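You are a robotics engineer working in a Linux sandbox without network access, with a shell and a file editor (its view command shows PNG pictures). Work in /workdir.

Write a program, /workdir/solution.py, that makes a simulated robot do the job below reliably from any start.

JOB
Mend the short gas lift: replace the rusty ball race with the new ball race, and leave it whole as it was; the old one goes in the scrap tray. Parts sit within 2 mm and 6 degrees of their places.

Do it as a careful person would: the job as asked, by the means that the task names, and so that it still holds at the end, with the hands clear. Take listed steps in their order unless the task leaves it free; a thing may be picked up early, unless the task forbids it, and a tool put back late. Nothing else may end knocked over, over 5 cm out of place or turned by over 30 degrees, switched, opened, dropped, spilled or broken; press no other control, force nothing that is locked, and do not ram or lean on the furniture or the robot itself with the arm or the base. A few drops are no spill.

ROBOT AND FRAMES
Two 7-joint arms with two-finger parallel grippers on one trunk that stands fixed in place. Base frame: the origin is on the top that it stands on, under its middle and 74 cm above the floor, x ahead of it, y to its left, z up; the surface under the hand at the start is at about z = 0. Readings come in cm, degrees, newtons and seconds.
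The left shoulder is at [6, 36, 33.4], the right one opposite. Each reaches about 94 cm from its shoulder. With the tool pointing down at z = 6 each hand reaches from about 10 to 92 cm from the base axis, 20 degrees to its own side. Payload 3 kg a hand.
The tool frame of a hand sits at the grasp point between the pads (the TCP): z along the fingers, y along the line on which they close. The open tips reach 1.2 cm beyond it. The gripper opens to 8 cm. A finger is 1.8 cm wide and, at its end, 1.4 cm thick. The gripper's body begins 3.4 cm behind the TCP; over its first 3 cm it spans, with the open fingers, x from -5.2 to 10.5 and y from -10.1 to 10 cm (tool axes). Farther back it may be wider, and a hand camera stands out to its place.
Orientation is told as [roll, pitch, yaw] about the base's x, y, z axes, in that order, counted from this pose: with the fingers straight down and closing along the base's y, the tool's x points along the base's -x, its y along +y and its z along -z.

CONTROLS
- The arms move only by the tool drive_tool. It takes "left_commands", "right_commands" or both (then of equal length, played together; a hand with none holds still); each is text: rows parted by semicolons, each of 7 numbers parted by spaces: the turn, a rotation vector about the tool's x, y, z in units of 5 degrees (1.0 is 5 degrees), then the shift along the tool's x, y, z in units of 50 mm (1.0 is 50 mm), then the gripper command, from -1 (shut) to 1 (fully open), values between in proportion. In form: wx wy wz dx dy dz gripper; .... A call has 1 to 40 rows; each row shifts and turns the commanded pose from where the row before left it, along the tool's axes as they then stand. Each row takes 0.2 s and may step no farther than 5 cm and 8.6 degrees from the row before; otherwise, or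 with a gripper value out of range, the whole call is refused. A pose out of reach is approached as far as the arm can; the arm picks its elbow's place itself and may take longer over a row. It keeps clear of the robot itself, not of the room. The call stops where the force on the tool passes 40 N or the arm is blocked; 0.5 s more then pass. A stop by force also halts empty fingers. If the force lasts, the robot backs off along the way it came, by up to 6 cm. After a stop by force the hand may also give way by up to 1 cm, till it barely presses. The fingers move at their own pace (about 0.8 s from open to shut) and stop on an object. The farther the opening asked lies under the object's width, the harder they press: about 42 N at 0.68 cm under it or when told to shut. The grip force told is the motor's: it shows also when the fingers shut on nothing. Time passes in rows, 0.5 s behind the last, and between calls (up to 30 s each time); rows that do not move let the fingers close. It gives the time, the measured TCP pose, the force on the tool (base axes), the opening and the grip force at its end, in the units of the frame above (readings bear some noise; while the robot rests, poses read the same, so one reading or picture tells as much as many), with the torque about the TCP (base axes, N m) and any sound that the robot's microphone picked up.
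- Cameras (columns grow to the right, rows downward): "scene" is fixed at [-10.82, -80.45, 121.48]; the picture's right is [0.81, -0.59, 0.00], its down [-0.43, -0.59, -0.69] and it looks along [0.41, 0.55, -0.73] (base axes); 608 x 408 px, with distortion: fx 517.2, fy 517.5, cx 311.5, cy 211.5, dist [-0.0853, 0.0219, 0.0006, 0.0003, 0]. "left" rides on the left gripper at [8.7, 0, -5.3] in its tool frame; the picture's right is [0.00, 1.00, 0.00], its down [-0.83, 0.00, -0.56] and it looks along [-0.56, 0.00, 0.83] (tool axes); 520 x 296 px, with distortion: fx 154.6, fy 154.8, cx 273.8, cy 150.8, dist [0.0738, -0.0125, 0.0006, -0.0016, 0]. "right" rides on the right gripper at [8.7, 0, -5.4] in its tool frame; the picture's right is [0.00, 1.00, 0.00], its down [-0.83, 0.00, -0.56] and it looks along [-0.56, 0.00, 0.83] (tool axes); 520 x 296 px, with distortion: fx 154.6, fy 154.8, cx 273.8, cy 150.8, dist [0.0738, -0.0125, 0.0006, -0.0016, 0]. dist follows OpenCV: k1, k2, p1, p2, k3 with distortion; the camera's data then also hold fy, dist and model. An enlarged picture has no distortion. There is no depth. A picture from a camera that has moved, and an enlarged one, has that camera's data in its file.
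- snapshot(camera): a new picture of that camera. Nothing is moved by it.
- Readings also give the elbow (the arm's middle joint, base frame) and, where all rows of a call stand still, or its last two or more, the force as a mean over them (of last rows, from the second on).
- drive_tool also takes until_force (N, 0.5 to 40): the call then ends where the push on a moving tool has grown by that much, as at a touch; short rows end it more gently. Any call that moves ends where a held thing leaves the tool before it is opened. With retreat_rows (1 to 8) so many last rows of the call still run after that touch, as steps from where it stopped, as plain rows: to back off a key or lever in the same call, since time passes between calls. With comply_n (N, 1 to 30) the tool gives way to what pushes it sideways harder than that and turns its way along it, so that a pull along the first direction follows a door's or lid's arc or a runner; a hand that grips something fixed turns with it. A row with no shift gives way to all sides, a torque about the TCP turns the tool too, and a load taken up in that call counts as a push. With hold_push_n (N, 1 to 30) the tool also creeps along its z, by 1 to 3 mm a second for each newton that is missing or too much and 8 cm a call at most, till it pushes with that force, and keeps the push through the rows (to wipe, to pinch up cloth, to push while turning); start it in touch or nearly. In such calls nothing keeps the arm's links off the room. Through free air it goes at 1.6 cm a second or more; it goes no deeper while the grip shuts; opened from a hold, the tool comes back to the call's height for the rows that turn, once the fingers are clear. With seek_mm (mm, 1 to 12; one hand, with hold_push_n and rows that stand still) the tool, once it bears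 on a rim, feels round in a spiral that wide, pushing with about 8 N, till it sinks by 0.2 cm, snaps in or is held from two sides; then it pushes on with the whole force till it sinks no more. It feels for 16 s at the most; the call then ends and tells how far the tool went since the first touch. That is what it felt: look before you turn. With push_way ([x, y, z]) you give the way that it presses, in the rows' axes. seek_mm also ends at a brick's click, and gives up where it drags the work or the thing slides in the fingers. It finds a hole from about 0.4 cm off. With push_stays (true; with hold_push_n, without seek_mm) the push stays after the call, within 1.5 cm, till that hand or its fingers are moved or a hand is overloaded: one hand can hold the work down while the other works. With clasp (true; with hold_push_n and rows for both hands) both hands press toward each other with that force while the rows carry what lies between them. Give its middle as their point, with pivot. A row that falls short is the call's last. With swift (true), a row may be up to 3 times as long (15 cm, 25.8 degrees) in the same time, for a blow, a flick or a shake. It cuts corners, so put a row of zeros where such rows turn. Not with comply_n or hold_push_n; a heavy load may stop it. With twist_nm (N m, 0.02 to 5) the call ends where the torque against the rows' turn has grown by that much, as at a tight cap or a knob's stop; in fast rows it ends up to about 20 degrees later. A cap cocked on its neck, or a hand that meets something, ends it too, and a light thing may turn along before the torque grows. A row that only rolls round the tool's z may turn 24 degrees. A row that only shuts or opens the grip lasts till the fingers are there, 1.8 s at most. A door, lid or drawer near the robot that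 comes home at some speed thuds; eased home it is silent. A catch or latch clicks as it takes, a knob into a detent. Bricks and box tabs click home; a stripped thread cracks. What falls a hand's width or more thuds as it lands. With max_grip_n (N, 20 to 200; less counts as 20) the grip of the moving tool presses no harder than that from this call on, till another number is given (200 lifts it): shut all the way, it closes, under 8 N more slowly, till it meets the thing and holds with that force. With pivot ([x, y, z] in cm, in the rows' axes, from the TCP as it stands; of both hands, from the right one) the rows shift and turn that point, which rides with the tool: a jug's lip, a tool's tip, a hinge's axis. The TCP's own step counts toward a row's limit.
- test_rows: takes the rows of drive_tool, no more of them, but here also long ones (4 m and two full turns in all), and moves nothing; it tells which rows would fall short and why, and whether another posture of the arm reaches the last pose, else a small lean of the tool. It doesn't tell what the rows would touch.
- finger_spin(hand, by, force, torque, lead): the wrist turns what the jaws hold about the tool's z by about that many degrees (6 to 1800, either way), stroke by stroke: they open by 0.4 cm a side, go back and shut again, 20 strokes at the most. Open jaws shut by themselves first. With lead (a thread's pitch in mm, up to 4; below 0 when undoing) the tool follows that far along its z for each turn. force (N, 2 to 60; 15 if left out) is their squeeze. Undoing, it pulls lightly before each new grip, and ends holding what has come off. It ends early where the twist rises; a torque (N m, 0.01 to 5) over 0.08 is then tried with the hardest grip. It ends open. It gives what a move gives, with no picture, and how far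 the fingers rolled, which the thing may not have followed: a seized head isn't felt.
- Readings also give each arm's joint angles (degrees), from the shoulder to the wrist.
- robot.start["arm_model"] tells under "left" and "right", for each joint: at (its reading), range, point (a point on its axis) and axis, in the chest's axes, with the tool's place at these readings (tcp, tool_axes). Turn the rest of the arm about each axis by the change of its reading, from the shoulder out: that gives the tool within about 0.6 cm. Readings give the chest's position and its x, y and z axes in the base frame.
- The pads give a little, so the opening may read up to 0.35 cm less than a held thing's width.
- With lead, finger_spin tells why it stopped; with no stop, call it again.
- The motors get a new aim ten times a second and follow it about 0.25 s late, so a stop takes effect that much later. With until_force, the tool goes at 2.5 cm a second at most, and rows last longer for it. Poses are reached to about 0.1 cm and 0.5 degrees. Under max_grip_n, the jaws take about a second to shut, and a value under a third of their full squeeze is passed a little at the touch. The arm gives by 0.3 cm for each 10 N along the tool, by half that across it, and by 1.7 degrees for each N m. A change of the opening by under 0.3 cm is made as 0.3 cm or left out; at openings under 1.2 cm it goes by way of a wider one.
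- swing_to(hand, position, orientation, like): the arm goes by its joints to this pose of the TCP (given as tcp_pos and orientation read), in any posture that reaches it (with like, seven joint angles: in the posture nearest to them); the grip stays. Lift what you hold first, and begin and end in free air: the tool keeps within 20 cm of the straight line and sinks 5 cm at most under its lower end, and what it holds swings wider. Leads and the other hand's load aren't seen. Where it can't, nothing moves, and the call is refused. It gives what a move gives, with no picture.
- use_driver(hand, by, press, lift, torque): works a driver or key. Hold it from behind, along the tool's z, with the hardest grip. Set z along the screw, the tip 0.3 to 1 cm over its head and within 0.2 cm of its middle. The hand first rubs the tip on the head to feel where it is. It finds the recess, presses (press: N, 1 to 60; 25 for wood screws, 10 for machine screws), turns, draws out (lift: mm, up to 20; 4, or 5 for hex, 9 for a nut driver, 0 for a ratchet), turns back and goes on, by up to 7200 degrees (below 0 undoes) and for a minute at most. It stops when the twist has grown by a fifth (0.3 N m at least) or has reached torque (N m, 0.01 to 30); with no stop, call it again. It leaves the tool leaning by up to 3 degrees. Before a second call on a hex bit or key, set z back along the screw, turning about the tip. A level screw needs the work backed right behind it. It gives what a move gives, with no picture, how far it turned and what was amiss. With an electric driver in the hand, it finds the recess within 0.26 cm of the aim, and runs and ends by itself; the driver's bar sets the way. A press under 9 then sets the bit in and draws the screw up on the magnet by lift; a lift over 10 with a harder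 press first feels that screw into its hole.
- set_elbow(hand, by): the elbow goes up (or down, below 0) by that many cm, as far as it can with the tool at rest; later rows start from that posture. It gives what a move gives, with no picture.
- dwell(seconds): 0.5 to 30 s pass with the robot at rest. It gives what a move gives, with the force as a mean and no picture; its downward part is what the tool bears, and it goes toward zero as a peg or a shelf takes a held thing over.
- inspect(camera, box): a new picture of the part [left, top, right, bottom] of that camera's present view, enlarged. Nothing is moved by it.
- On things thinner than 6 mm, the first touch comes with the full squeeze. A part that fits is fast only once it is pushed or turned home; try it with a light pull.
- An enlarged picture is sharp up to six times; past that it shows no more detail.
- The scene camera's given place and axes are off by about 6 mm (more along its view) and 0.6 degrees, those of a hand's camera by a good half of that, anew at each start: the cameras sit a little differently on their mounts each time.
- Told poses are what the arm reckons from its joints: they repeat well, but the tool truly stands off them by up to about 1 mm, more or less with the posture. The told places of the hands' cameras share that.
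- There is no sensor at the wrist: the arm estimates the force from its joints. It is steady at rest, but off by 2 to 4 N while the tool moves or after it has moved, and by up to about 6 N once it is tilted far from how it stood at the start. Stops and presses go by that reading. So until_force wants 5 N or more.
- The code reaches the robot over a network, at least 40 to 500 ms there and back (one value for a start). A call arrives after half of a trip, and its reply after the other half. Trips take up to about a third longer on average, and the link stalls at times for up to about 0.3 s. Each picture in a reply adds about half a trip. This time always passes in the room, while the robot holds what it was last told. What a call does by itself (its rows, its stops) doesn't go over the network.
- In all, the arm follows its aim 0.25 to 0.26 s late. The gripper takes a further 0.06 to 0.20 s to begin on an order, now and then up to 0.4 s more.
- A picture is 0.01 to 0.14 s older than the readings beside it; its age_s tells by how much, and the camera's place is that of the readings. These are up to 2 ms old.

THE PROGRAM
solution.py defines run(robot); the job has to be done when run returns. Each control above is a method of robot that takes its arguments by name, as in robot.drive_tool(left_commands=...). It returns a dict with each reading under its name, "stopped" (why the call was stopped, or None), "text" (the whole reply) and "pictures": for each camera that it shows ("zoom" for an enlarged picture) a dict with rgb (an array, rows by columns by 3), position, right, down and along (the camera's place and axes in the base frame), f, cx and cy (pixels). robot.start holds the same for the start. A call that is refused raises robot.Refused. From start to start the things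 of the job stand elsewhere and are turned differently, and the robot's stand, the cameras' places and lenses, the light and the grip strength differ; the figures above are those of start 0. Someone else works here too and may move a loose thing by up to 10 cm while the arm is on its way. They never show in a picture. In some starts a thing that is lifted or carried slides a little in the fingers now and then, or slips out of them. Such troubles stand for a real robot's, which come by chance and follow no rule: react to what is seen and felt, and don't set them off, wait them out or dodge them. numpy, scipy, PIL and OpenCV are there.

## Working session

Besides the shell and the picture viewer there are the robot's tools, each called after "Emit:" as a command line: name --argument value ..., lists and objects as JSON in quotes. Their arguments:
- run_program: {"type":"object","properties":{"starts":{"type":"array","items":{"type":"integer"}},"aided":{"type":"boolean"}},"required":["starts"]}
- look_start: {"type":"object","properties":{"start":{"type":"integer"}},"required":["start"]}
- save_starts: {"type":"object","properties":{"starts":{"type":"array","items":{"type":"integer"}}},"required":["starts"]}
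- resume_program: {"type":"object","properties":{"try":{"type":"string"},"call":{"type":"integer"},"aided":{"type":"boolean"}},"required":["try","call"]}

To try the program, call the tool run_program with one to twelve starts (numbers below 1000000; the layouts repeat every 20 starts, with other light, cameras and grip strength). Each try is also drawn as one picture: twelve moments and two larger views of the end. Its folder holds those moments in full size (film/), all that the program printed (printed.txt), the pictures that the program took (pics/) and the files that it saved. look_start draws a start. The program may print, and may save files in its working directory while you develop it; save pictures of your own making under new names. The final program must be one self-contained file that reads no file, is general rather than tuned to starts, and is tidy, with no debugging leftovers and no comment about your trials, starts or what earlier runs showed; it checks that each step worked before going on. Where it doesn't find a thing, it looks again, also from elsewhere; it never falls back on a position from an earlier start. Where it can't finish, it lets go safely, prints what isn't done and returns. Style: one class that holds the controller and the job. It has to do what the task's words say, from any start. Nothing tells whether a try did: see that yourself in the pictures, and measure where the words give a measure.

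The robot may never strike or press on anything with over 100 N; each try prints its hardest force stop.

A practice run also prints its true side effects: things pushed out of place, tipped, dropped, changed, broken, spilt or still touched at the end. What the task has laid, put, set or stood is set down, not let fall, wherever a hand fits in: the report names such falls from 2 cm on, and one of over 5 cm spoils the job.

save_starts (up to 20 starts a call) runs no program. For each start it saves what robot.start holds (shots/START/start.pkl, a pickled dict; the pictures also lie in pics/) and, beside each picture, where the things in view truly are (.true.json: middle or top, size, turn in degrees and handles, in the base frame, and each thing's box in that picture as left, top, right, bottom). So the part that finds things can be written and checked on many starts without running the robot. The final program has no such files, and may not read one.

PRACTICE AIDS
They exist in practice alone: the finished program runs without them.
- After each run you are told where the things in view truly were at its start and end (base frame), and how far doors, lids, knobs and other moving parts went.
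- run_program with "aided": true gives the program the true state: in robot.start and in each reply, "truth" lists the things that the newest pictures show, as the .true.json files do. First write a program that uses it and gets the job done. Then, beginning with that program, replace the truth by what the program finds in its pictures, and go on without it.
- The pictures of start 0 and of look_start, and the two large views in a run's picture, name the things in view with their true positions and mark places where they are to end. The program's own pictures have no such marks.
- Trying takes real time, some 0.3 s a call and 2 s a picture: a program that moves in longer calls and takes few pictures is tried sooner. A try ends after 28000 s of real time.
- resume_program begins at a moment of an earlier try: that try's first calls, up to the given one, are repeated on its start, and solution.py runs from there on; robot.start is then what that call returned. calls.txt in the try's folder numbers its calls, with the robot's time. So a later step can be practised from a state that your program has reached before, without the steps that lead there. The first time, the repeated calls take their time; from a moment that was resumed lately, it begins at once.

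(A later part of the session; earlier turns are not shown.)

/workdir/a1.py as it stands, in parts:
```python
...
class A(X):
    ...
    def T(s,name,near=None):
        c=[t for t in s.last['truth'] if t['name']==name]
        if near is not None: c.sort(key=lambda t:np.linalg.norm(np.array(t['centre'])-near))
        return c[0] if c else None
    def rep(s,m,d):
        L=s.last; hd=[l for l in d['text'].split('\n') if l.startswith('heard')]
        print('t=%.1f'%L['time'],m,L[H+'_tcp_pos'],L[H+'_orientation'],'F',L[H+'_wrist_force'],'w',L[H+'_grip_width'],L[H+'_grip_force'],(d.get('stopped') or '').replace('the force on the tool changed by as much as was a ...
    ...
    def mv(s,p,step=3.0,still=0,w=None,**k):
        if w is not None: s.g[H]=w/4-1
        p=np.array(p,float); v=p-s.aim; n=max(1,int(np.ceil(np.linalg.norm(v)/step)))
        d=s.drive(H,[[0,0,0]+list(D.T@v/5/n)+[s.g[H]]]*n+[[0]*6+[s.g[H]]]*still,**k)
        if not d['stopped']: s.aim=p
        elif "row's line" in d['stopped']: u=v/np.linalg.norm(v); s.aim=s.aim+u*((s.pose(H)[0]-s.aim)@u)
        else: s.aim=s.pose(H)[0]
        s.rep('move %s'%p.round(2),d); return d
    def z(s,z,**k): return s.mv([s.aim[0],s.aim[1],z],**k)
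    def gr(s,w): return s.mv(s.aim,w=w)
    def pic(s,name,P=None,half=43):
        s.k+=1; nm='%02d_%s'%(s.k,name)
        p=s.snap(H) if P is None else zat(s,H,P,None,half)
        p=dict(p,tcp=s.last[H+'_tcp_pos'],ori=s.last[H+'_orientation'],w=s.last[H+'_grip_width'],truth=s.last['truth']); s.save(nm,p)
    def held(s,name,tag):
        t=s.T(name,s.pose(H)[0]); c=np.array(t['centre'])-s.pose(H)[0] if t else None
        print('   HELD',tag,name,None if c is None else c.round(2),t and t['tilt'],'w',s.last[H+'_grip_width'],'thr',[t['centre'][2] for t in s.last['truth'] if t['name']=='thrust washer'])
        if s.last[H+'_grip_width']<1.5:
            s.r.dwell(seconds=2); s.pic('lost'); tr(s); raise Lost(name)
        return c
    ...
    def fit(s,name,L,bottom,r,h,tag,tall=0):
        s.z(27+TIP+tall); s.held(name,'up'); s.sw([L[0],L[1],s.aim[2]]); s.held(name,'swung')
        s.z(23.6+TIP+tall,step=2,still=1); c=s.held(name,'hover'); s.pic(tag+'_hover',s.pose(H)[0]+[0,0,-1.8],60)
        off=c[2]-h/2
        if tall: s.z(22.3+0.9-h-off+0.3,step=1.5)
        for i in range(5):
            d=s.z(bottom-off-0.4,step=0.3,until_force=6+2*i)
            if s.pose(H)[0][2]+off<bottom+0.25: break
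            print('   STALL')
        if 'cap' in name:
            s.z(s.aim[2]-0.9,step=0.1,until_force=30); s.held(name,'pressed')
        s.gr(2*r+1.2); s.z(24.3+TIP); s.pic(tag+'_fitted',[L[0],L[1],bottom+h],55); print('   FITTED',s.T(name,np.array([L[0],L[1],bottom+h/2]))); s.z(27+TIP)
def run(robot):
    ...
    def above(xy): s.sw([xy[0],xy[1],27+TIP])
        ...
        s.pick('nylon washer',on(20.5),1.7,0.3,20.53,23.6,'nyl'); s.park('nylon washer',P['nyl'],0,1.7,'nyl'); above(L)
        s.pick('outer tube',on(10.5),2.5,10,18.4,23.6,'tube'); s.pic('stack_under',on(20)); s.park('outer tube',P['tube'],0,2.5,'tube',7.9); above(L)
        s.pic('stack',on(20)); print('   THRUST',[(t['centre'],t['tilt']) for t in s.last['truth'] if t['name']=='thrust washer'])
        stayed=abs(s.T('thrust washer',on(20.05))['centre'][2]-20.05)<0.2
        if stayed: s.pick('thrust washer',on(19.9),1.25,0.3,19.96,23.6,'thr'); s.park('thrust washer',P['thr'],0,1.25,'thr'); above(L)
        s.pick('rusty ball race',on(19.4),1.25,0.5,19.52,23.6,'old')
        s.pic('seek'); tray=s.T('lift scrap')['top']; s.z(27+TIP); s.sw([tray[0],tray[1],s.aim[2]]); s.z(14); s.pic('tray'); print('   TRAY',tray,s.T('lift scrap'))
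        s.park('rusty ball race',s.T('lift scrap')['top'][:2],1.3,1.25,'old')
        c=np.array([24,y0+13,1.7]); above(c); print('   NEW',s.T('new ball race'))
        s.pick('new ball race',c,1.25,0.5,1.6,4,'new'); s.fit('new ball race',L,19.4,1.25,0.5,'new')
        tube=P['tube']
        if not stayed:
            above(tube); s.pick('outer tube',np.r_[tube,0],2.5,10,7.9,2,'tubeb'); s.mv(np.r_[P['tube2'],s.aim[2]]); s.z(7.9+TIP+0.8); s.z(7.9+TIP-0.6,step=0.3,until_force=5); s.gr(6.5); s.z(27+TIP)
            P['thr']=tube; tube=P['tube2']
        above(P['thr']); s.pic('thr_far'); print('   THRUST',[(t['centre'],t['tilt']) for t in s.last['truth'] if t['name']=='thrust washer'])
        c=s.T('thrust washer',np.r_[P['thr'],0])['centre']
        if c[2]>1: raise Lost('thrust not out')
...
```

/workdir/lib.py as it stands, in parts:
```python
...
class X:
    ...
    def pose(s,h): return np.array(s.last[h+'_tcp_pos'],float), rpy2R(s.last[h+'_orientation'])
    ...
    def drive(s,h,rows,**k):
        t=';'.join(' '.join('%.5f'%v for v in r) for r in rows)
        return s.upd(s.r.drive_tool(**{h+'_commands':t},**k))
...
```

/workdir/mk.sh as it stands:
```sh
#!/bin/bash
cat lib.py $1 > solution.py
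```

```bash
cd /workdir; grep -v '^right_\|^chest\|^left_joint\|^left_elbow\|^left joints' runs/011_start0/printed.txt | cut -c1-300
```

```text
[32.0, -21.98, 22.76]
   T outer tube [32.0, -22.1, 15.5] [5.0, 5.0, 10.0] tilt 0 [10.5, 20.5]
   T nylon washer [32.0, -22.0, 20.6] [3.4, 3.4, 0.3] tilt 0 [20.5, 20.8]
   T end washer [32.0, -22.0, 21.0] [2.8, 2.8, 0.4] tilt 0 [20.8, 21.2]
   T retaining cap [32.0, -22.0, 22.1] [2.4, 2.4, 1.5] tilt 0 [21.4, 22.9]
t=317.9 left push 12 -> [32.02, -21.99, 22.74] [0.0, -0.2, -0.1] F [-0.6, 4.7, 11.8] M [0.08, 0.24, 0.18] w 2.29 41.7 E [13.99, 18.69, 59.9] stop  []
time: 317.9
left_tcp_pos: [32.02, -21.99, 22.74]
left_orientation: [0.0, -0.2, -0.1]
left_wrist_force: [-0.6, 4.7, 11.8]
left_mean force: [-0.41, 4.39, 11.03]
left_moment: [0.08, 0.24, 0.18]
left_grip_width: 2.29
left_grip_force: 41.7
   T outer tube [32.0, -22.1, 15.5] [5.0, 5.0, 10.0] tilt 0 [10.5, 20.5]
   T nylon washer [32.0, -22.0, 20.6] [3.4, 3.4, 0.3] tilt 0 [20.5, 20.8]
   T end washer [32.0, -22.0, 21.0] [2.8, 2.8, 0.4] tilt 0 [20.8, 21.2]
   T retaining cap [32.0, -22.1, 22.1] [2.4, 2.4, 1.5] tilt 0 [21.4, 22.9]
t=320.1 left push 18 -> [32.03, -22.0, 22.73] [-0.1, -0.3, -0.1] F [-1.6, 7.1, 17.3] M [0.1, 0.26, 0.18] w 2.29 42.2 E [13.99, 18.69, 59.9] stop  []
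time: 320.1
left_tcp_pos: [32.03, -22.0, 22.73]
left_orientation: [-0.1, -0.3, -0.1]
left_wrist_force: [-1.6, 7.1, 17.3]
left_mean force: [-1.67, 7.07, 17.16]
left_moment: [0.1, 0.26, 0.18]
left_grip_width: 2.29
left_grip_force: 42.2
   T outer tube [32.0, -22.1, 15.5] [5.0, 5.0, 10.0] tilt 0 [10.5, 20.5]
   T nylon washer [32.0, -22.1, 20.6] [3.4, 3.4, 0.3] tilt 0 [20.5, 20.8]
   T end washer [32.0, -22.1, 21.0] [2.8, 2.8, 0.4] tilt 0 [20.8, 21.2]
   T retaining cap [32.0, -22.1, 22.1] [2.4, 2.4, 1.5] tilt 0 [21.4, 22.9]
t=322.4 left push 24 -> [32.04, -22.0, 22.65] [-0.2, -0.3, 0.0] F [-3.5, 11.3, 25.4] M [0.11, 0.26, 0.18] w 2.29 42.1 E [13.99, 18.69, 59.9] stop  ['heard: snap']
time: 322.4
left_tcp_pos: [32.04, -22.0, 22.65]
left_orientation: [-0.2, -0.3, 0.0]
left_wrist_force: [-3.5, 11.3, 25.4]
left_mean force: [-3.09, 10.29, 23.01]
left_moment: [0.11, 0.26, 0.18]
left_grip_width: 2.29
left_grip_force: 42.1
heard: snap
   T outer tube [32.0, -22.1, 15.5] [5.0, 5.0, 10.0] tilt 0 [10.5, 20.5]
   T nylon washer [32.0, -22.1, 20.6] [3.4, 3.4, 0.3] tilt 0 [20.5, 20.8]
   T end washer [32.1, -22.1, 21.0] [2.8, 2.8, 0.4] tilt 0 [20.8, 21.2]
   T retaining cap [32.0, -22.0, 22.0] [2.4, 2.4, 1.5] tilt 0 [21.3, 22.8]
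t=324.7 left push 30 -> [32.05, -22.02, 22.62] [-0.2, -0.4, 0.0] F [-4.2, 13.0, 29.7] M [0.14, 0.22, 0.19] w 2.29 42.1 E [13.99, 18.69, 59.9] stop  []
time: 324.7
left_tcp_pos: [32.05, -22.02, 22.62]
left_orientation: [-0.2, -0.4, 0.0]
left_wrist_force: [-4.2, 13.0, 29.7]
left_mean force: [-4.27, 12.92, 29.03]
left_moment: [0.14, 0.22, 0.19]
left_grip_width: 2.29
left_grip_force: 42.1
   T outer tube [32.0, -22.1, 15.5] [5.0, 5.0, 10.0] tilt 0 [10.5, 20.5]
   T nylon washer [32.0, -22.1, 20.6] [3.4, 3.4, 0.3] tilt 0 [20.5, 20.8]
   T end washer [32.1, -22.1, 21.0] [2.8, 2.8, 0.4] tilt 0 [20.8, 21.2]
   T retaining cap [32.0, -22.1, 22.0] [2.4, 2.4, 1.5] tilt 0 [21.3, 22.8]
t=326.8 left grip 3.60 -> [32.05, -22.02, 22.61] [-0.2, -0.5, 0.0] F [1.3, 0.3, -0.1] M [-0.05, 0.19, 0.16] w 3.63 0.1 E [13.99, 18.69, 59.9] stop  []
time: 326.8
left_tcp_pos: [32.05, -22.02, 22.61]
left_orientation: [-0.2, -0.5, 0.0]
left_wrist_force: [1.3, 0.3, -0.1]
left_mean force: [1.17, 0.53, -0.02]
left_moment: [-0.05, 0.19, 0.16]
left_grip_width: 3.63
left_grip_force: 0.1
   T outer tube [32.0, -22.1, 15.5] [5.0, 5.0, 10.0] tilt 0 [10.5, 20.5]
   T nylon washer [32.0, -22.1, 20.6] [3.4, 3.4, 0.3] tilt 0 [20.5, 20.8]
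   T end washer [32.1, -22.1, 21.0] [2.8, 2.8, 0.4] tilt 0 [20.8, 21.2]
   T retaining cap [32.0, -22.1, 22.0] [2.4, 2.4, 1.5] tilt 0 [21.3, 22.8]
t=328.5 step [0, 0, 3] 3 0 moved [-0.01  0.05  1.41] at [32.04, -21.97, 24.02] [0.1, -0.1, 0.0] [0.5, -0.2, 0.5] None
   T outer tube [32.0, -22.1, 15.5] [5.0, 5.0, 10.0] tilt 0 [10.5, 20.5]
   T nylon washer [32.0, -22.1, 20.6] [3.4, 3.4, 0.3] tilt 0 [20.5, 20.8]
   T end washer [32.1, -22.1, 21.0] [2.8, 2.8, 0.4] tilt 0 [20.8, 21.2]
   T retaining cap [32.0, -22.1, 22.0] [2.4, 2.4, 1.5] tilt 0 [21.3, 22.8]
```

```bash
cd /workdir; python3 - <<'EOF'
s=open('a1.py').read()
s=s.replace("""            s.z(s.aim[2]-0.9,step=0.1,until_force=30); s.held(name,'pressed')
""","""            for f in (14,20,25,30):
                d=s.drive(H,[[0]*6+[-1]]*6,hold_push_n=f); s.rep('push %d'%f,d)
                if 'snap' in d['text']: break
            s.held(name,'pressed'); s.gr(2*r+1.2); s.z(s.aim[2]+3); s.aim=s.pose(H)[0]; s.mv([L[0],L[1],s.aim[2]])
""")
s=s.replace("c=np.array([24,y0+13,1.7]); above(c); print('   NEW',s.T('new ball race'))","c=np.array([24,y0+13,1.7]); above(c); s.pic('new_far'); print('   NEW',s.T('new ball race')); c=np.array(s.T('new ball race')['centre'])-[0,0,0.3]")
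open('a1.py','w').write(s)
EOF
./mk.sh a1.py
```

```text
(no output)
```

Emit:
run_program --starts '[2,3,4,5,6,7,8,9,10,11,12,13]' --aided true

```text
start 2: the program ran to its end; ended at 285 s after 239 calls; force stops 0; side effects: none; picture: runs/012_start2/film.png
truly, at the start (base frame, cm): new ball race middle [24.0, -9.0, 2.0], turned -90.0 degrees; outer tube middle [32.0, -22.0, 15.5], turned -90.0 degrees; nylon washer middle [32.0, -22.0, 20.6], turned -90.0 degrees; end washer middle [32.0, -22.0, 21.0], turned -90.0 degrees; retaining cap middle [32.0, -22.0, 22.0], turned -90.0 degrees; lift scrap top [35.0, 0.0, 1.3], turned -90.0 degrees
truly, at the end (base frame, cm): outer tube middle [32.0, -22.1, 15.5], turned -90.0 degrees; nylon washer middle [32.0, -22.0, 20.6], turned -92.0 degrees; end washer middle [32.0, -22.0, 21.0], turned -90.0 degrees; retaining cap middle [32.0, -22.0, 22.0], turned -90.0 degrees; rusty ball race middle [35.0, 0.0, 1.6], turned -89.0 degrees; lift scrap top [35.0, 0.0, 1.3], turned -90.0 degrees; clamped gas spring middle [32.0, -22.0, 11.6], turned -90.0 degrees; gas lift leaflet middle [58.2, -26.4, 13.3], turned -92.0 degrees; scrap tray middle [35.0, 0.0, 2.2], turned -90.0 degrees; gas lift kit board middle [32.0, -22.0, 1.3], turned -90.0 degrees

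start 3: the program ran to its end; ended at 385 s after 241 calls; force stops 0; side effects: none; picture: runs/012_start3/film.png
truly, at the start (base frame, cm): new ball race middle [24.0, -9.0, 2.0], turned -90.0 degrees; outer tube middle [32.0, -22.0, 15.5], turned -90.0 degrees; nylon washer middle [32.0, -22.0, 20.6], turned -90.0 degrees; end washer middle [32.0, -22.0, 21.0], turned -90.0 degrees; retaining cap middle [32.0, -22.0, 22.0], turned -90.0 degrees; lift scrap top [35.0, 0.0, 1.3], turned -90.0 degrees
truly, at the end (base frame, cm): outer tube middle [32.0, -22.1, 15.5], turned -90.0 degrees; nylon washer middle [32.0, -22.0, 20.6], turned -55.0 degrees; end washer middle [32.0, -22.0, 21.0], turned -90.0 degrees; retaining cap middle [32.0, -22.0, 22.0], turned -90.0 degrees; rusty ball race middle [35.0, 0.0, 1.6], turned -90.0 degrees; lift scrap top [35.0, 0.0, 1.3], turned -90.0 degrees; clamped gas spring middle [32.0, -22.0, 11.6], turned -90.0 degrees; scrap tray middle [35.0, 0.0, 2.2], turned -90.0 degrees; gas lift kit board middle [32.0, -22.0, 1.3], turned -90.0 degrees; gas lift leaflet middle [59.7, -30.1, 13.3], turned -93.0 degrees

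start 4: the program ran to its end; ended at 307 s after 241 calls; force stops 0; side effects: none; picture: runs/012_start4/film.png
truly, at the start (base frame, cm): new ball race middle [24.0, -9.0, 2.0], turned -90.0 degrees; outer tube middle [32.0, -22.0, 15.5], turned -90.0 degrees; nylon washer middle [32.0, -22.0, 20.6], turned -90.0 degrees; end washer middle [32.0, -22.0, 21.0], turned -90.0 degrees; retaining cap middle [32.0, -22.0, 22.0], turned -90.0 degrees; lift scrap top [35.0, 0.0, 1.3], turned -90.0 degrees; gas lift leaflet middle [59.9, -16.9, 13.3], turned -96.0 degrees; scrap tray middle [35.0, 0.0, 2.2], turned -90.0 degrees
truly, at the end (base frame, cm): outer tube middle [32.0, -22.1, 15.5], turned -90.0 degrees; nylon washer middle [32.0, -22.0, 20.6], turned -49.0 degrees; end washer middle [32.0, -22.0, 21.0], turned -90.0 degrees; retaining cap middle [32.0, -22.0, 22.0], turned -90.0 degrees; rusty ball race middle [35.0, 0.0, 1.6], turned -90.0 degrees; lift scrap top [35.0, 0.0, 1.3], turned -90.0 degrees; clamped gas spring middle [32.0, -22.0, 11.6], turned -90.0 degrees; gas lift leaflet middle [59.9, -16.9, 13.3], turned -96.0 degrees; scrap tray middle [35.0, 0.0, 2.2], turned -90.0 degrees; gas lift kit board middle [32.0, -22.0, 1.3], turned -90.0 degrees

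start 5: the program ran to its end; ended at 395 s after 239 calls; force stops 0; side effects: none; picture: runs/012_start5/film.png
truly, at the start (base frame, cm): new ball race middle [24.0, -4.0, 2.0], turned -90.0 degrees; outer tube middle [32.0, -17.0, 15.5], turned -90.0 degrees; nylon washer middle [32.0, -17.0, 20.6], turned -90.0 degrees; end washer middle [32.0, -17.0, 21.0], turned -90.0 degrees; retaining cap middle [32.0, -17.0, 22.0], turned -90.0 degrees; lift scrap top [35.0, 5.0, 1.3], turned -90.0 degrees; gas lift leaflet middle [58.9, -12.1, 13.3], turned -92.0 degrees
truly, at the end (base frame, cm): outer tube middle [32.1, -17.0, 15.5], turned -90.0 degrees; nylon washer middle [32.0, -17.1, 20.6], turned -90.0 degrees; end washer middle [32.0, -17.0, 21.0], turned -90.0 degrees; retaining cap middle [32.0, -17.0, 22.0], turned -90.0 degrees; rusty ball race middle [35.0, 5.0, 1.6], turned -90.0 degrees; lift scrap top [35.0, 5.0, 1.3], turned -90.0 degrees; clamped gas spring middle [32.0, -17.0, 11.6], turned -90.0 degrees; gas lift leaflet middle [58.9, -12.1, 13.3], turned -92.0 degrees; scrap tray middle [35.0, 5.0, 2.2], turned -90.0 degrees; gas lift kit board middle [32.0, -17.0, 1.3], turned -90.0 degrees

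start 6: the program ran to its end; ended at 217 s after 151 calls; force stops 3, the hardest at 91 N; side effects: none; picture: runs/012_start6/film.png
truly, at the start (base frame, cm): new ball race middle [24.0, -9.0, 2.0], turned -90.0 degrees; outer tube middle [32.0, -22.0, 15.5], turned -90.0 degrees; nylon washer middle [32.0, -22.0, 20.6], turned -90.0 degrees; end washer middle [32.0, -22.0, 21.0], turned -90.0 degrees; retaining cap middle [32.0, -22.0, 22.0], turned -90.0 degrees; lift scrap top [35.0, 0.0, 1.3], turned -90.0 degrees; gas lift leaflet middle [59.5, -24.6, 13.3], turned -95.0 degrees
truly, at the end (base frame, cm): rubber bumper middle [32.0, -22.0, 18.5], turned -90.0 degrees; thrust washer middle [32.0, -22.0, 19.3], turned -90.0 degrees; new ball race middle [32.0, -22.0, 19.7], turned -111.0 degrees; thrust washer middle [50.2, 29.9, 0.2], turned 85.0 degrees; outer tube middle [54.6, 31.4, 5.0], turned -84.0 degrees; nylon washer middle [55.9, 16.1, 0.2], turned -92.0 degrees; end washer middle [51.0, 15.9, 0.2], turned -90.0 degrees; retaining cap middle [46.0, 16.1, 0.8], turned -103.0 degrees; rusty ball race middle [35.0, 0.0, 1.6], turned -90.0 degrees; lift scrap top [35.0, 0.0, 1.3], turned -90.0 degrees; scrap tray middle [35.0, 0.0, 2.2], turned -90.0 degrees; clamped gas spring middle [32.0, -22.0, 11.6], turned -90.0 degrees; gas lift leaflet middle [59.5, -24.6, 13.3], turned -95.0 degrees; gas lift kit board middle [32.0, -22.0, 1.3], turned -90.0 degrees

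start 7: the program ran to its end; ended at 377 s after 246 calls; force stops 0; side effects: none; picture: runs/012_start7/film.png
truly, at the start (base frame, cm): new ball race middle [24.0, -4.0, 2.0], turned -90.0 degrees; outer tube middle [32.0, -17.0, 15.5], turned -90.0 degrees; nylon washer middle [32.0, -17.0, 20.6], turned -90.0 degrees; end washer middle [32.0, -17.0, 21.0], turned -90.0 degrees; retaining cap middle [32.0, -17.0, 22.0], turned -90.0 degrees; lift scrap top [35.0, 5.0, 1.3], turned -90.0 degrees; gas lift leaflet middle [57.9, -27.4, 13.3], turned -89.0 degrees; scrap tray middle [35.0, 5.0, 2.2], turned -90.0 degrees
truly, at the end (base frame, cm): outer tube middle [32.0, -17.0, 15.5], turned -91.0 degrees; end washer middle [32.1, -17.0, 20.7], turned -90.0 degrees; retaining cap middle [32.0, -17.0, 22.0], turned -90.0 degrees; rusty ball race middle [35.0, 5.0, 1.6], turned -90.0 degrees; lift scrap top [35.0, 5.0, 1.3], turned -90.0 degrees; clamped gas spring middle [32.0, -17.0, 11.6], turned -90.0 degrees; scrap tray middle [35.0, 5.0, 2.2], turned -90.0 degrees; gas lift kit board middle [32.0, -17.0, 1.3], turned -90.0 degrees; gas lift leaflet middle [57.9, -27.4, 13.3], turned -89.0 degrees

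start 8: the program crashed; ended at 153 s after 138 calls; force stops 0; side effects: none; picture: runs/012_start8/film.png
truly, at the start (base frame, cm): new ball race middle [24.0, -9.0, 2.0], turned -90.0 degrees; outer tube middle [32.0, -22.0, 15.5], turned -90.0 degrees; nylon washer middle [32.0, -22.0, 20.6], turned -90.0 degrees; end washer middle [32.0, -22.0, 21.0], turned -90.0 degrees; retaining cap middle [32.0, -22.0, 22.0], turned -90.0 degrees; lift scrap top [26.8, 0.0, 1.3], turned -8.0 degrees
truly, at the end (base frame, cm): rubber bumper middle [32.0, -22.0, 18.5], turned -90.0 degrees; thrust washer middle [32.0, -22.0, 19.3], turned -90.0 degrees; new ball race middle [32.0, -22.0, 19.7], turned -91.0 degrees; outer tube middle [59.1, 31.0, 5.0], turned -90.0 degrees; nylon washer middle [56.1, 16.0, 0.2], turned -88.0 degrees; end washer middle [51.5, 16.0, 0.2], turned -114.0 degrees; retaining cap middle [46.1, 16.0, 0.8], turned -90.0 degrees; rusty ball race middle [26.8, -0.1, 1.6], turned -69.0 degrees; lift scrap top [26.8, 0.0, 1.3], turned -8.0 degrees
new ball race [-0.01  0.01 -0.89] 0 w 2.38 thr [19.2]
t=131.7 move [ 32.   -22.    20.14] [32.02, -22.02, 20.64] [0.2, 0.1, 0.0] F [0.2, 0.2, 1.6] w 2.38 35.7 stopped in row 16 (left hand): TOUCH
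t=132.6 move [ 32.   -22.    20.64] [32.02, -22.02, 20.62] [0.2, 0.1, 0.0] F [0.2, 0.1, 1.1] w 3.67 0.0 
t=133.6 move [ 32.  -22.   25.5] [31.99, -21.98, 25.5] [0.2, 0.1, 0.0] F [0.4, 0.3, -0.6] w 3.67 0.0 
   FITTED {'name': 'new ball race', 'centre': [32.0, -22.0, 19.7], 'size': [2.5, 2.5, 0.5], 'yaw': -91.0, 'tilt': 0, 'foot_top_z': [19.4, 19.9]}
t=134.5 move [ 32.  -22.   28.2] [32.0, -22.0, 28.21] [0.2, 0.1, 0.0] F [1.1, -0.4, 0.0] w 3.67 0.0 
t=137.1 swing [50.  31.  28.2] [50.02, 31.08, 28.19] [0.1, 0.1, 0.0] F [1.0, -0.2, 0.2] w 3.67 0.1 
t=138.8 move [50.  31.  13.2] [50.03, 30.97, 13.16] [0.1, 0.1, 0.0] F [0.7, -0.3, -0.4] w 6.19 0.1 
   SEEN ([50.0, 31.0, 5.0], 0)
t=140.1 move [50.  31.   9.7] [50.05, 31.0, 9.7] [0.1, 0.0, 0.0] F [1.7, 0.2, 1.7] w 6.19 0.0 
t=141.4 move [50.  31.   9.1] [50.01, 31.0, 9.12] [0.1, 0.1, 0.0] F [0.7, 0.1, 0.5] w 6.19 0.1 
t=143.4 move [50.  31.   9.1] [50.01, 31.01, 9.11] [0.1, 0.1, 0.0] F [1.1, 0.3, 0.5] w 4.79 35.4 
   HELD gripped outer tube [-0.01 -0.01 -4.11] 0 w 4.79 thr [19.3]
t=144.6 move [50.  31.  11.1] [49.97, 31.0, 11.11] [0.1, 0.1, 0.0] F [0.2, -0.9, -2.4] w 4.79 35.3 
   HELD lifted outer tube [ 0.03  0.   -4.11] 0 w 4.79 thr [19.3]
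t=145.8 move [59.  31.  11.1] [59.02, 30.99, 11.08] [0.1, 0.1, 0.0] F [0.6, 1.2, -2.1] w 4.79 34.8 
t=146.6 move [59.  31.   9.9] [58.99, 31.01, 9.86] [0.1, 0.1, 0.0] F [0.8, 0.7, -1.0] w 4.79 34.4 
t=148.2 move [59.  31.   8.5] [59.07, 30.97, 9.11] [0.1, 0.1, 0.0] F [1.8, 0.7, -1.2] w 4.79 34.9 stopped in row 5 (left hand): TOUCH
t=149.4 move [59.   31.    9.11] [59.07, 30.97, 9.11] [0.1, 0.1, 0.0] F [1.7, 0.7, -0.1] w 6.51 0.1 
t=151.4 move [59.  31.  28.2] [58.96, 31.01, 28.2] [0.1, 0.1, 0.0] F [0.7, -0.5, -1.4] w 6.51 0.1 
t=152.7 swing [50.  31.  28.2] [49.97, 30.94, 28.22] [0.1, -0.1, 0.0] F [1.0, 1.0, -0.2] w 6.51 0.2 
   THRUST []
Traceback (most recent call last):
  File "solution.py", line 201, in run
    c=s.T('thrust washer',np.r_[P['thr'],0])['centre']
      ~~~~~~~~~~~~~~~~~~~~~~~~~~~~~~~~~~~~~~^^^^^^^^^^
TypeError: 'NoneType' object is not subscriptable

start 9: the program ran to its end; ended at 284 s after 244 calls; force stops 0; side effects: none; picture: runs/012_start9/film.png
truly, at the start (base frame, cm): new ball race middle [24.0, -9.0, 2.0], turned -90.0 degrees; outer tube middle [32.0, -22.0, 15.5], turned -90.0 degrees; nylon washer middle [32.0, -22.0, 20.6], turned -90.0 degrees; end washer middle [32.0, -22.0, 21.0], turned -90.0 degrees; retaining cap middle [32.0, -22.0, 22.0], turned -90.0 degrees; lift scrap top [35.0, 0.0, 1.3], turned -90.0 degrees; gas lift leaflet middle [60.1, -31.1, 13.3], turned -91.0 degrees; scrap tray middle [35.0, 0.0, 2.2], turned -90.0 degrees
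truly, at the end (base frame, cm): thrust washer middle [20.0, -18.2, 1.1], turned 113.0 degrees; outer tube middle [32.0, -22.0, 15.2], turned -90.0 degrees; nylon washer middle [32.0, -22.0, 20.3], turned -88.0 degrees; end washer middle [32.0, -22.0, 20.7], turned -90.0 degrees; retaining cap middle [32.0, -22.0, 22.0], turned -90.0 degrees; rusty ball race middle [35.0, 0.0, 1.6], turned -90.0 degrees; lift scrap top [35.0, 0.0, 1.3], turned -90.0 degrees; clamped gas spring middle [32.0, -22.0, 11.6], turned -90.0 degrees; scrap tray middle [35.0, 0.0, 2.2], turned -90.0 degrees; gas lift kit board middle [32.0, -22.0, 1.3], turned -90.0 degrees; gas lift leaflet middle [60.1, -31.1, 13.3], turned -91.0 degrees

start 10: the program crashed; ended at 157 s after 138 calls; force stops 0; side effects: none; picture: runs/012_start10/film.png
truly, at the start (base frame, cm): new ball race middle [24.0, -4.0, 2.0], turned -90.0 degrees; outer tube middle [32.0, -17.0, 15.5], turned -90.0 degrees; nylon washer middle [32.0, -17.0, 20.6], turned -90.0 degrees; end washer middle [32.0, -17.0, 21.0], turned -90.0 degrees; retaining cap middle [32.0, -17.0, 22.0], turned -90.0 degrees; lift scrap top [35.0, 5.0, 1.3], turned -90.0 degrees; gas lift leaflet middle [59.6, -26.4, 13.3], turned -87.0 degrees
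truly, at the end (base frame, cm): rubber bumper middle [32.0, -17.0, 18.5], turned -90.0 degrees; thrust washer middle [32.0, -17.0, 19.3], turned -90.0 degrees; new ball race middle [32.0, -17.0, 19.7], turned -90.0 degrees; outer tube middle [59.1, 35.9, 5.0], turned -90.0 degrees; nylon washer middle [56.1, 21.0, 0.2], turned -89.0 degrees; end washer middle [51.1, 20.9, 0.2], turned -90.0 degrees; retaining cap middle [46.1, 20.9, 0.8], turned -90.0 degrees; rusty ball race middle [34.9, 5.0, 1.6], turned -90.0 degrees; lift scrap top [35.0, 5.0, 1.3], turned -90.0 degrees; scrap tray middle [35.0, 5.0, 2.2], turned -90.0 degrees
4 -0.02 -0.92] 0 w 2.37 thr [19.3]
t=136.3 move [ 32.   -17.    20.17] [32.06, -17.02, 20.63] [0.0, -0.1, 0.1] F [-0.2, 1.8, 1.3] w 2.37 39.0 stopped in row 16 (left hand): TOUCH
t=137.2 move [ 32.   -17.    20.63] [32.06, -17.02, 20.62] [0.0, -0.1, 0.1] F [-0.1, 1.6, 0.8] w 3.66 0.0 
t=138.2 move [ 32.  -17.   25.5] [31.97, -16.96, 25.5] [0.0, -0.1, 0.1] F [0.9, 1.0, -1.0] w 3.66 0.1 
   FITTED {'name': 'new ball race', 'centre': [32.0, -17.0, 19.7], 'size': [2.5, 2.5, 0.5], 'yaw': -90.0, 'tilt': 0, 'foot_top_z': [19.4, 19.9]}
t=139.2 move [ 32.  -17.   28.2] [31.98, -16.97, 28.17] [0.0, -0.1, 0.1] F [0.9, 0.5, -2.5] w 3.66 0.0 
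t=141.8 swing [50.  36.  28.2] [50.0, 35.99, 28.23] [-0.1, 0.1, 0.2] F [0.8, 0.5, -0.3] w 3.66 0.1 
t=143.6 move [50.  36.  13.2] [49.98, 35.99, 13.14] [-0.1, 0.1, 0.1] F [0.5, 0.6, 0.2] w 6.18 0.1 
   SEEN ([50.1, 35.9, 5.0], 0)
t=144.9 move [50.  36.   9.7] [50.02, 36.01, 9.72] [-0.1, 0.1, 0.1] F [0.2, -0.3, -0.4] w 6.18 0.0 
t=146.1 move [50.  36.   9.1] [49.99, 35.99, 9.09] [-0.1, 0.1, 0.1] F [0.6, 0.1, 0.0] w 6.18 0.1 
t=147.9 move [50.  36.   9.1] [49.99, 35.97, 9.09] [0.0, 0.1, 0.1] F [0.6, -0.2, 0.1] w 4.77 39.3 
   HELD gripped outer tube [ 0.11 -0.07 -4.09] 0 w 4.77 thr [19.3]
t=149.1 move [50.  36.  11.1] [49.98, 35.96, 11.12] [0.0, 0.2, 0.1] F [0.3, 0.7, -2.8] w 4.81 39.3 
   HELD lifted outer tube [ 0.12 -0.06 -4.12] 0 w 4.81 thr [19.3]
t=150.4 move [59.  36.  11.1] [59.01, 35.96, 11.09] [0.0, 0.2, 0.1] F [-0.8, 0.0, -1.3] w 4.81 39.6 
t=151.2 move [59.  36.   9.9] [59.02, 35.94, 9.94] [0.0, 0.1, 0.1] F [-0.7, -0.3, -1.9] w 4.81 38.8 
t=152.8 move [59.  36.   8.5] [59.01, 35.97, 9.11] [0.0, 0.1, 0.1] F [0.6, 0.5, -0.5] w 4.81 39.1 stopped in row 5 (left hand): TOUCH
t=153.8 move [59.   36.    9.11] [59.01, 35.97, 9.11] [0.0, 0.1, 0.1] F [0.9, 0.4, -0.1] w 6.51 0.0 
t=155.8 move [59.  36.  28.2] [58.98, 35.96, 28.24] [0.0, 0.1, 0.1] F [-0.4, 1.5, -0.9] w 6.51 0.0 
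t=157.0 swing [50.  36.  28.2] [49.99, 36.01, 28.22] [0.0, -0.1, 0.2] F [0.7, 1.3, -0.6] w 6.51 0.1 
   THRUST []
Traceback (most recent call last):
  File "solution.py", line 201, in run
    c=s.T('thrust washer',np.r_[P['thr'],0])['centre']
      ~~~~~~~~~~~~~~~~~~~~~~~~~~~~~~~~~~~~~~^^^^^^^^^^
TypeError: 'NoneType' object is not subscriptable

start 11: the program ran to its end; ended at 306 s after 235 calls; force stops 0; side effects: none; picture: runs/012_start11/film.png
truly, at the start (base frame, cm): new ball race middle [24.0, -9.0, 2.0], turned -90.0 degrees; outer tube middle [32.0, -22.0, 15.5], turned -90.0 degrees; nylon washer middle [32.0, -22.0, 20.6], turned -90.0 degrees; end washer middle [32.0, -22.0, 21.0], turned -90.0 degrees; retaining cap middle [32.0, -22.0, 22.0], turned -90.0 degrees; lift scrap top [35.0, 0.0, 1.3], turned -90.0 degrees
truly, at the end (base frame, cm): outer tube middle [32.0, -22.0, 15.5], turned -90.0 degrees; nylon washer middle [32.0, -22.0, 20.6], turned -91.0 degrees; end washer middle [32.0, -22.0, 21.0], turned -90.0 degrees; retaining cap middle [32.0, -22.0, 22.0], turned -90.0 degrees; rusty ball race middle [35.0, 0.0, 1.6], turned -90.0 degrees; lift scrap top [35.0, 0.0, 1.3], turned -90.0 degrees; clamped gas spring middle [32.0, -22.0, 11.6], turned -90.0 degrees; scrap tray middle [35.0, 0.0, 2.2], turned -90.0 degrees; gas lift kit board middle [32.0, -22.0, 1.3], turned -90.0 degrees; gas lift leaflet middle [60.8, -30.6, 13.3], turned -86.0 degrees

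start 12: the program ran to its end; ended at 93 s after 80 calls; force stops 0; side effects: none; picture: runs/012_start12/film.png
truly, at the start (base frame, cm): new ball race middle [24.0, -9.0, 2.0], turned -90.0 degrees; outer tube middle [32.0, -22.0, 15.5], turned -90.0 degrees; nylon washer middle [32.0, -22.0, 20.6], turned -90.0 degrees; end washer middle [32.0, -22.0, 21.0], turned -90.0 degrees; retaining cap middle [32.0, -22.0, 22.0], turned -90.0 degrees; lift scrap top [35.0, 0.0, 1.3], turned -90.0 degrees; gas lift leaflet middle [60.1, -28.5, 13.3], turned -94.0 degrees
truly, at the end (base frame, cm): rubber bumper middle [32.0, -22.0, 18.5], turned -90.0 degrees; thrust washer middle [32.0, -22.0, 19.2], turned -90.0 degrees; new ball race middle [24.0, -9.0, 2.0], turned -90.0 degrees; thrust washer middle [32.0, -22.0, 20.0], turned -88.0 degrees; outer tube middle [34.6, 51.2, 2.5], turned -6.0 degrees; nylon washer middle [56.0, 15.9, 0.2], turned -67.0 degrees; end washer middle [51.1, 15.9, 0.2], turned -90.0 degrees; retaining cap middle [46.1, 15.8, 0.8], turned -90.0 degrees; rusty ball race middle [32.0, -22.0, 19.6], turned -90.0 degrees; lift scrap top [35.0, 0.0, 1.3], turned -90.0 degrees; scrap tray middle [35.0, 0.0, 2.2], turned -90.0 degrees; clamped gas spring middle [32.0, -22.0, 11.6], turned -90.0 degrees; gas lift kit board middle [32.0, -22.0, 1.3], turned -90.0 degrees

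start 13: the program ran to its end; ended at 277 s after 237 calls; force stops 0; side effects: none; picture: runs/012_start13/film.png
truly, at the start (base frame, cm): new ball race middle [24.0, -9.0, 2.0], turned -90.0 degrees; outer tube middle [32.0, -22.0, 15.5], turned -90.0 degrees; nylon washer middle [32.0, -22.0, 20.6], turned -90.0 degrees; end washer middle [32.0, -22.0, 21.0], turned -90.0 degrees; retaining cap middle [32.0, -22.0, 22.0], turned -90.0 degrees; lift scrap top [35.0, 0.0, 1.3], turned -90.0 degrees; gas lift leaflet middle [59.3, -23.4, 13.3], turned -94.0 degrees; scrap tray middle [35.0, 0.0, 2.2], turned -90.0 degrees
truly, at the end (base frame, cm): outer tube middle [32.1, -22.1, 15.5], turned -90.0 degrees; nylon washer middle [32.0, -22.0, 20.6], turned -122.0 degrees; end washer middle [32.0, -22.0, 21.0], turned -90.0 degrees; retaining cap middle [32.0, -22.0, 22.0], turned -103.0 degrees; rusty ball race middle [35.0, 0.0, 1.6], turned -90.0 degrees; lift scrap top [35.0, 0.0, 1.3], turned -90.0 degrees; clamped gas spring middle [32.0, -22.0, 11.6], turned -90.0 degrees; scrap tray middle [35.0, 0.0, 2.2], turned -90.0 degrees; gas lift kit board middle [32.0, -22.0, 1.3], turned -90.0 degrees; gas lift leaflet middle [59.7, -28.5, 13.3], turned -94.0 degrees
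```

```bash
cd /workdir; cat > ana.py <<'EOF'
import sys,re
for d in sys.argv[1:]:
    print('=====',d)
    prev={}
    for l in open(d+'/printed.txt'):
        l=l.rstrip()
        if not l: continue
        if re.search(r'heard|left the tool|STALL|MOVED|LOST|THRUST|blocked|force on|DONE|Error',l): print(l[:230])
        m=re.match(r'\s+HELD (\w+) ([a-z ]+) \[(.*?)\] (\S+) w (\S+)',l)
        if m:
            c=[float(v) for v in m.group(3).split()]
            n=m.group(2)
            if m.group(1)=='gripped': prev[n]=(c,float(m.group(5)))
            else:
                p,w=prev[n]
                if max(abs(a-b) for a,b in zip(c,p))>0.2 or m.group(4)!='0' or abs(w-float(m.group(5)))>0.08: print('  SLID',l,'from',p,w)
EOF
python3 ana.py runs/012_start{2,3,4,5,6,7,8,9,10,11,12,13}
```

```text
===== runs/012_start2
t=16.0 move [ 32.   -22.    23.95] [32.01, -22.02, 23.97] [0.0, 0.0, 0.0] F [0.0, 1.1, -1.9] w 2.33 36.7  heard: pop
   THRUST [([32.0, -22.0, 19.2], 0), ([32.0, -22.0, 20.0], 0)]
   THRUST [([32.0, -22.0, 19.3], 0), ([41.1, 15.9, 0.2], 0)]
t=278.2 push 20 [31.98, -21.99, 22.66] [0.0, -0.1, -0.2] F [-4.0, 10.4, 20.9] w 2.33 36.9  heard: snap
DONE
===== runs/012_start3
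t=23.0 move [ 32.   -22.    23.95] [32.01, -22.03, 23.98] [0.1, 0.0, 0.0] F [-0.1, -1.4, -0.8] w 2.32 33.7  heard: pop
   THRUST [([32.0, -22.0, 19.2], 0), ([32.0, -22.0, 20.0], 0)]
   THRUST [([32.0, -22.0, 19.3], 0), ([41.1, 16.0, 0.2], 0)]
   MOVED
   STALL
t=373.5 push 20 [31.95, -21.99, 22.69] [-0.1, -0.1, -0.1] F [-2.3, 6.3, 20.3] w 2.32 34.1  heard: snap
DONE
===== runs/012_start4
t=16.9 move [ 32.   -22.    23.95] [32.01, -22.02, 23.96] [0.0, 0.0, 0.0] F [-0.1, -0.6, -1.5] w 2.29 35.9  heard: pop
  SLID    HELD lifted outer tube [ 0.03 -0.01 -4.15] 1 w 4.77 thr [] from [0.0, 0.07, -4.1] 4.77
  SLID    HELD up outer tube [ 0.02  0.   -4.17] 1 w 4.77 thr [19.2, 20.0] from [0.0, 0.07, -4.1] 4.77
  SLID    HELD swung outer tube [ 0.02  0.08 -4.15] 1 w 4.77 thr [19.2, 20.0] from [0.0, 0.07, -4.1] 4.77
   THRUST [([32.0, -22.0, 19.2], 0), ([32.0, -22.0, 20.0], 0)]
  SLID    HELD lifted new ball race [ 0.03 -0.01 -0.86] 1 w 2.41 thr [19.3, 0.2] from [0.02, 0.01, -0.79] 2.41
  SLID    HELD up new ball race [-0.05 -0.01 -0.78] 1 w 2.41 thr [19.3, 0.2] from [0.02, 0.01, -0.79] 2.41
  SLID    HELD swung new ball race [-0.02  0.03 -0.84] 1 w 2.41 thr [19.3, 0.2] from [0.02, 0.01, -0.79] 2.41
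  SLID    HELD hover new ball race [-0.02  0.04 -0.83] 1 w 2.41 thr [19.3, 0.2] from [0.02, 0.01, -0.79] 2.41
   THRUST [([32.0, -22.0, 19.3], 0), ([41.0, 16.0, 0.2], 0)]
   STALL
   STALL
t=299.3 push 20 [31.94, -22.01, 22.64] [-0.1, -0.2, 0.0] F [-3.4, 8.1, 20.2] w 2.33 35.7  heard: snap
DONE
===== runs/012_start5
t=24.4 move [ 32.   -17.    23.95] [31.98, -17.0, 23.94] [0.0, 0.0, -0.1] F [-0.5, 0.8, 0.9] w 2.32 32.0  heard: pop
   THRUST [([32.0, -17.0, 19.2], 0), ([32.0, -17.0, 20.0], 0)]
   THRUST [([32.0, -17.0, 19.3], 0), ([41.0, 21.0, 0.2], 0)]
t=383.6 push 20 [31.95, -17.01, 22.69] [-0.1, -0.2, -0.2] F [-4.8, 4.2, 19.3] w 2.32 31.8  heard: snap
DONE
===== runs/012_start6
t=20.7 move [ 32.   -22.    23.95] [31.99, -22.01, 23.92] [0.0, -0.1, -0.1] F [-1.6, 2.4, 0.1] w 2.33 34.7  heard: pop
t=108.3 swing [50.  31.  36.1] [49.97, 31.0, 36.13] [0.1, 0.0, 0.0] F [-1.2, 1.1, 0.0] w 4.8 33.5  heard: thud
   THRUST [([32.0, -22.0, 19.3], 0)]
  SLID    HELD swung new ball race [ 0.07  0.   -0.93] 1 w 2.23 thr [19.3] from [0.01, 0.09, -0.83] 2.4
  SLID    HELD hover new ball race [ 0.09  0.   -0.93] 1 w 2.23 thr [19.3] from [0.01, 0.09, -0.83] 2.4
   MOVED
  SLID    HELD lifted outer tube [ 0.02 -0.01 -4.  ] 1 w 4.8 thr [19.3] from [-0.02, -0.12, -3.94] 4.83
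t=190.0 move [59.  31.  11.1] [59.01, 30.98, 11.06] [0.1, 0.0, -0.2] F [-2.2, 2.1, -0.9] w 0.85 0.1 stopped in row 4 (left hand): the held thing left the tool; the commanded pose is now the measured one
   THRUST [([50.1, 29.9, 0.2], 180)]
t=201.5 move [50.1 29.9  3.5] [50.29, 30.01, 6.16] [0.1, -0.3, -0.2] F [-0.2, 1.8, -2.2] w 3.67 0.1 stopped in row 10 (left hand): the force on the tool passed its limit at 91 N (the readings are from after the stop); the commande
t=203.2 move [50.29 30.01  1.84] [50.39, 29.99, 6.11] [0.1, -0.8, -0.1] F [-1.4, 1.7, -1.1] w 3.67 0.1 stopped in row 2 (left hand): the force on the tool passed its limit at 45 N (the readings are from after the stop); the comman
t=205.9 move [50.39 29.99  1.24] [50.74, 29.94, 5.32] [0.3, -4.6, 0.1] F [-0.2, 1.8, 1.0] w 3.67 0.0 stopped in row 10 (left hand): the force on the tool passed its limit at 46 N (the readings are from after the stop); the command
LOST thrust washer
===== runs/012_start7
t=22.5 move [ 32.   -17.    23.95] [32.01, -16.97, 23.91] [0.0, 0.0, 0.0] F [-0.2, 1.9, -1.1] w 2.3 35.6  heard: pop
   THRUST [([32.0, -17.0, 19.2], 0), ([32.0, -17.0, 20.0], 0)]
   STALL
   THRUST [([32.0, -17.0, 19.3], 0), ([41.0, 21.0, 0.2], 0)]
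  SLID    HELD lifted nylon washer [-1.01  0.03 -1.1 ] 0 w 3.07 thr [20.0] from [-0.01, -0.02, -1.07] 3.26
  SLID    HELD up nylon washer [-0.98  0.07 -1.16] 0 w 3.1 thr [20.0] from [-0.01, -0.02, -1.07] 3.26
  SLID    HELD swung nylon washer [-0.99  0.09 -1.13] 0 w 3.1 thr [20.0] from [-0.01, -0.02, -1.07] 3.26
  SLID    HELD hover nylon washer [-1.    0.04 -1.11] 0 w 3.1 thr [20.0] from [-0.01, -0.02, -1.07] 3.26
   STALL
   STALL
   STALL
   STALL
   STALL
t=303.5 move [ 32.   -17.    22.96] [32.06, -16.97, 22.98] [-0.2, 0.2, -0.1] F [2.4, 0.9, -0.5] w 4.58 0.0  heard: thud
   STALL
   STALL
t=367.1 push 20 [31.94, -17.03, 22.61] [0.0, -0.3, -0.1] F [-3.6, 9.3, 19.3] w 2.3 35.9  heard: snap
DONE
===== runs/012_start8
t=15.8 move [ 32.   -22.    23.95] [32.0, -22.02, 23.91] [0.1, 0.0, 0.1] F [1.2, -0.8, -1.0] w 2.31 35.1  heard: pop
  SLID    HELD swung end washer [ 0.48 -0.06 -1.29] 0 w 2.48 thr [] from [0.0, -0.02, -1.14] 2.66
  SLID    HELD down end washer [ 0.47  0.   -1.28] 0 w 2.48 thr [] from [0.0, -0.02, -1.14] 2.66
t=82.3 swing [50.  31.  36.1] [50.0, 31.05, 36.11] [0.2, 0.1, 0.1] F [1.8, 0.6, -2.3] w 4.79 34.5  heard: thud
   THRUST [([32.0, -22.0, 19.3], 0)]
  SLID    HELD up rusty ball race [ 0.01 -0.04 -1.1 ] 0 w 2.24 thr [] from [0.01, 0.01, -1.11] 2.38
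  SLID    HELD swung rusty ball race [-0.01  0.01 -1.11] 0 w 2.24 thr [] from [0.01, 0.01, -1.11] 2.38
  SLID    HELD down rusty ball race [ 0.01  0.01 -1.16] 0 w 2.24 thr [] from [0.01, 0.01, -1.11] 2.38
   THRUST []
TypeError: 'NoneType' object is not subscriptable
===== runs/012_start9
t=15.6 move [ 32.   -22.    23.95] [31.96, -22.03, 23.92] [0.0, -0.2, -0.1] F [-0.6, -0.1, -0.3] w 2.31 36.1  heard: pop
  SLID    HELD lifted retaining cap [ 0.03  0.   -0.72] 1 w 2.31 thr [] from [0.01, 0.01, -0.66] 2.31
  SLID    HELD up retaining cap [ 0.02 -0.03 -0.61] 1 w 2.31 thr [] from [0.01, 0.01, -0.66] 2.31
  SLID    HELD swung retaining cap [ 0.02  0.04 -0.68] 1 w 2.31 thr [] from [0.01, 0.01, -0.66] 2.31
  SLID    HELD down retaining cap [-0.03 -0.02 -0.7 ] 1 w 2.31 thr [] from [0.01, 0.01, -0.66] 2.31
   THRUST [([32.0, -22.0, 19.2], 0), ([32.0, -22.0, 20.0], 0)]
   THRUST [([32.0, -22.0, 19.3], 0), ([41.0, 16.0, 0.2], 0)]
   MOVED
   STALL
   STALL
   STALL
t=181.4 move [ 32.   -22.    20.84] [31.79, -22.1, 21.29] [-0.1, 0.2, -0.1] F [-0.4, 1.4, -0.5] w 3.71 0.1  heard: thud
t=277.1 push 25 [31.95, -22.03, 22.68] [-0.2, -0.3, 0.0] F [-5.2, 10.8, 25.1] w 2.31 36.3  heard: snap
DONE
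===== runs/012_start10
t=15.8 move [ 32.   -17.    23.95] [31.97, -17.01, 23.95] [0.1, 0.0, 0.1] F [-0.5, 0.5, 0.2] w 2.29 39.0  heard: pop
   THRUST [([32.0, -17.0, 19.3], 0)]
   THRUST []
TypeError: 'NoneType' object is not subscriptable
===== runs/012_start11
t=17.4 move [ 32.   -22.    23.95] [32.0, -22.02, 23.95] [0.0, 0.0, 0.0] F [-1.2, 0.7, -0.2] w 2.3 38.7  heard: pop
   THRUST [([32.0, -22.0, 19.3], 0)]
   THRUST [([49.9, 31.0, 0.2], 0)]
  SLID    HELD swung thrust washer [-0.01  0.05 -1.16] 0 w 2.21 thr [27.1] from [-0.01, -0.01, -1.09] 2.3
  SLID    HELD hover thrust washer [-0.1   0.01 -1.1 ] 0 w 2.21 thr [23.7] from [-0.01, -0.01, -1.09] 2.3
t=298.1 push 14 [32.0, -22.01, 22.62] [-0.1, -0.1, 0.0] F [-2.9, 4.9, 12.8] w 2.3 38.6  heard: snap
DONE
===== runs/012_start12
t=16.8 move [ 32.   -22.    23.95] [32.01, -22.02, 23.9] [0.1, 0.0, -0.1] F [-1.9, 1.0, -1.5] w 2.32 41.0  heard: pop
  SLID    HELD swung nylon washer [ 0.09 -0.04 -1.1 ] 0 w 3.04 thr [] from [-0.05, -0.09, -1.12] 3.25
  SLID    HELD down nylon washer [ 0.01 -0.07 -1.13] 0 w 3.04 thr [] from [-0.05, -0.09, -1.12] 3.25
t=86.0 swing [50.  31.  36.1] [49.97, 31.11, 36.16] [-0.1, -0.2, -0.1] F [-1.0, -0.1, 1.6] w 0.0 31.7 stopped (left hand): the held thing left the tool; the commanded pose is now the measured one heard: thud
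  SLID    HELD swung outer tube [-11.67  20.09 -32.66] 81 w 0.0 thr [19.2, 20.0] from [0.02, -0.06, -4.08] 4.78
LOST outer tube
===== runs/012_start13
t=15.4 move [ 32.   -22.    23.95] [32.0, -22.01, 23.93] [0.1, 0.0, -0.2] F [0.1, 0.0, 1.2] w 2.3 34.9  heard: pop
  SLID    HELD up nylon washer [-0.87  0.11 -1.18] 0 w 3.1 thr [] from [0.0, 0.01, -1.17] 3.26
  SLID    HELD swung nylon washer [-0.98  0.12 -1.19] 0 w 3.1 thr [] from [0.0, 0.01, -1.17] 3.26
  SLID    HELD down nylon washer [-0.91  0.09 -1.22] 0 w 3.1 thr [] from [0.0, 0.01, -1.17] 3.26
t=87.9 move [50.  31.  10.6] [50.02, 31.0, 10.6] [0.0, 0.0, 0.0] F [-0.7, 0.0, -1.9] w 4.8 35.1  heard: thud
   THRUST [([32.0, -22.0, 19.3], 0)]
   THRUST [([57.9, 3.0, 0.2], 0)]
   MOVED
t=270.1 push 20 [32.02, -22.03, 22.7] [-0.3, -0.2, 0.1] F [-3.0, 9.1, 18.9] w 2.27 35.3  heard: snap
DONE
```

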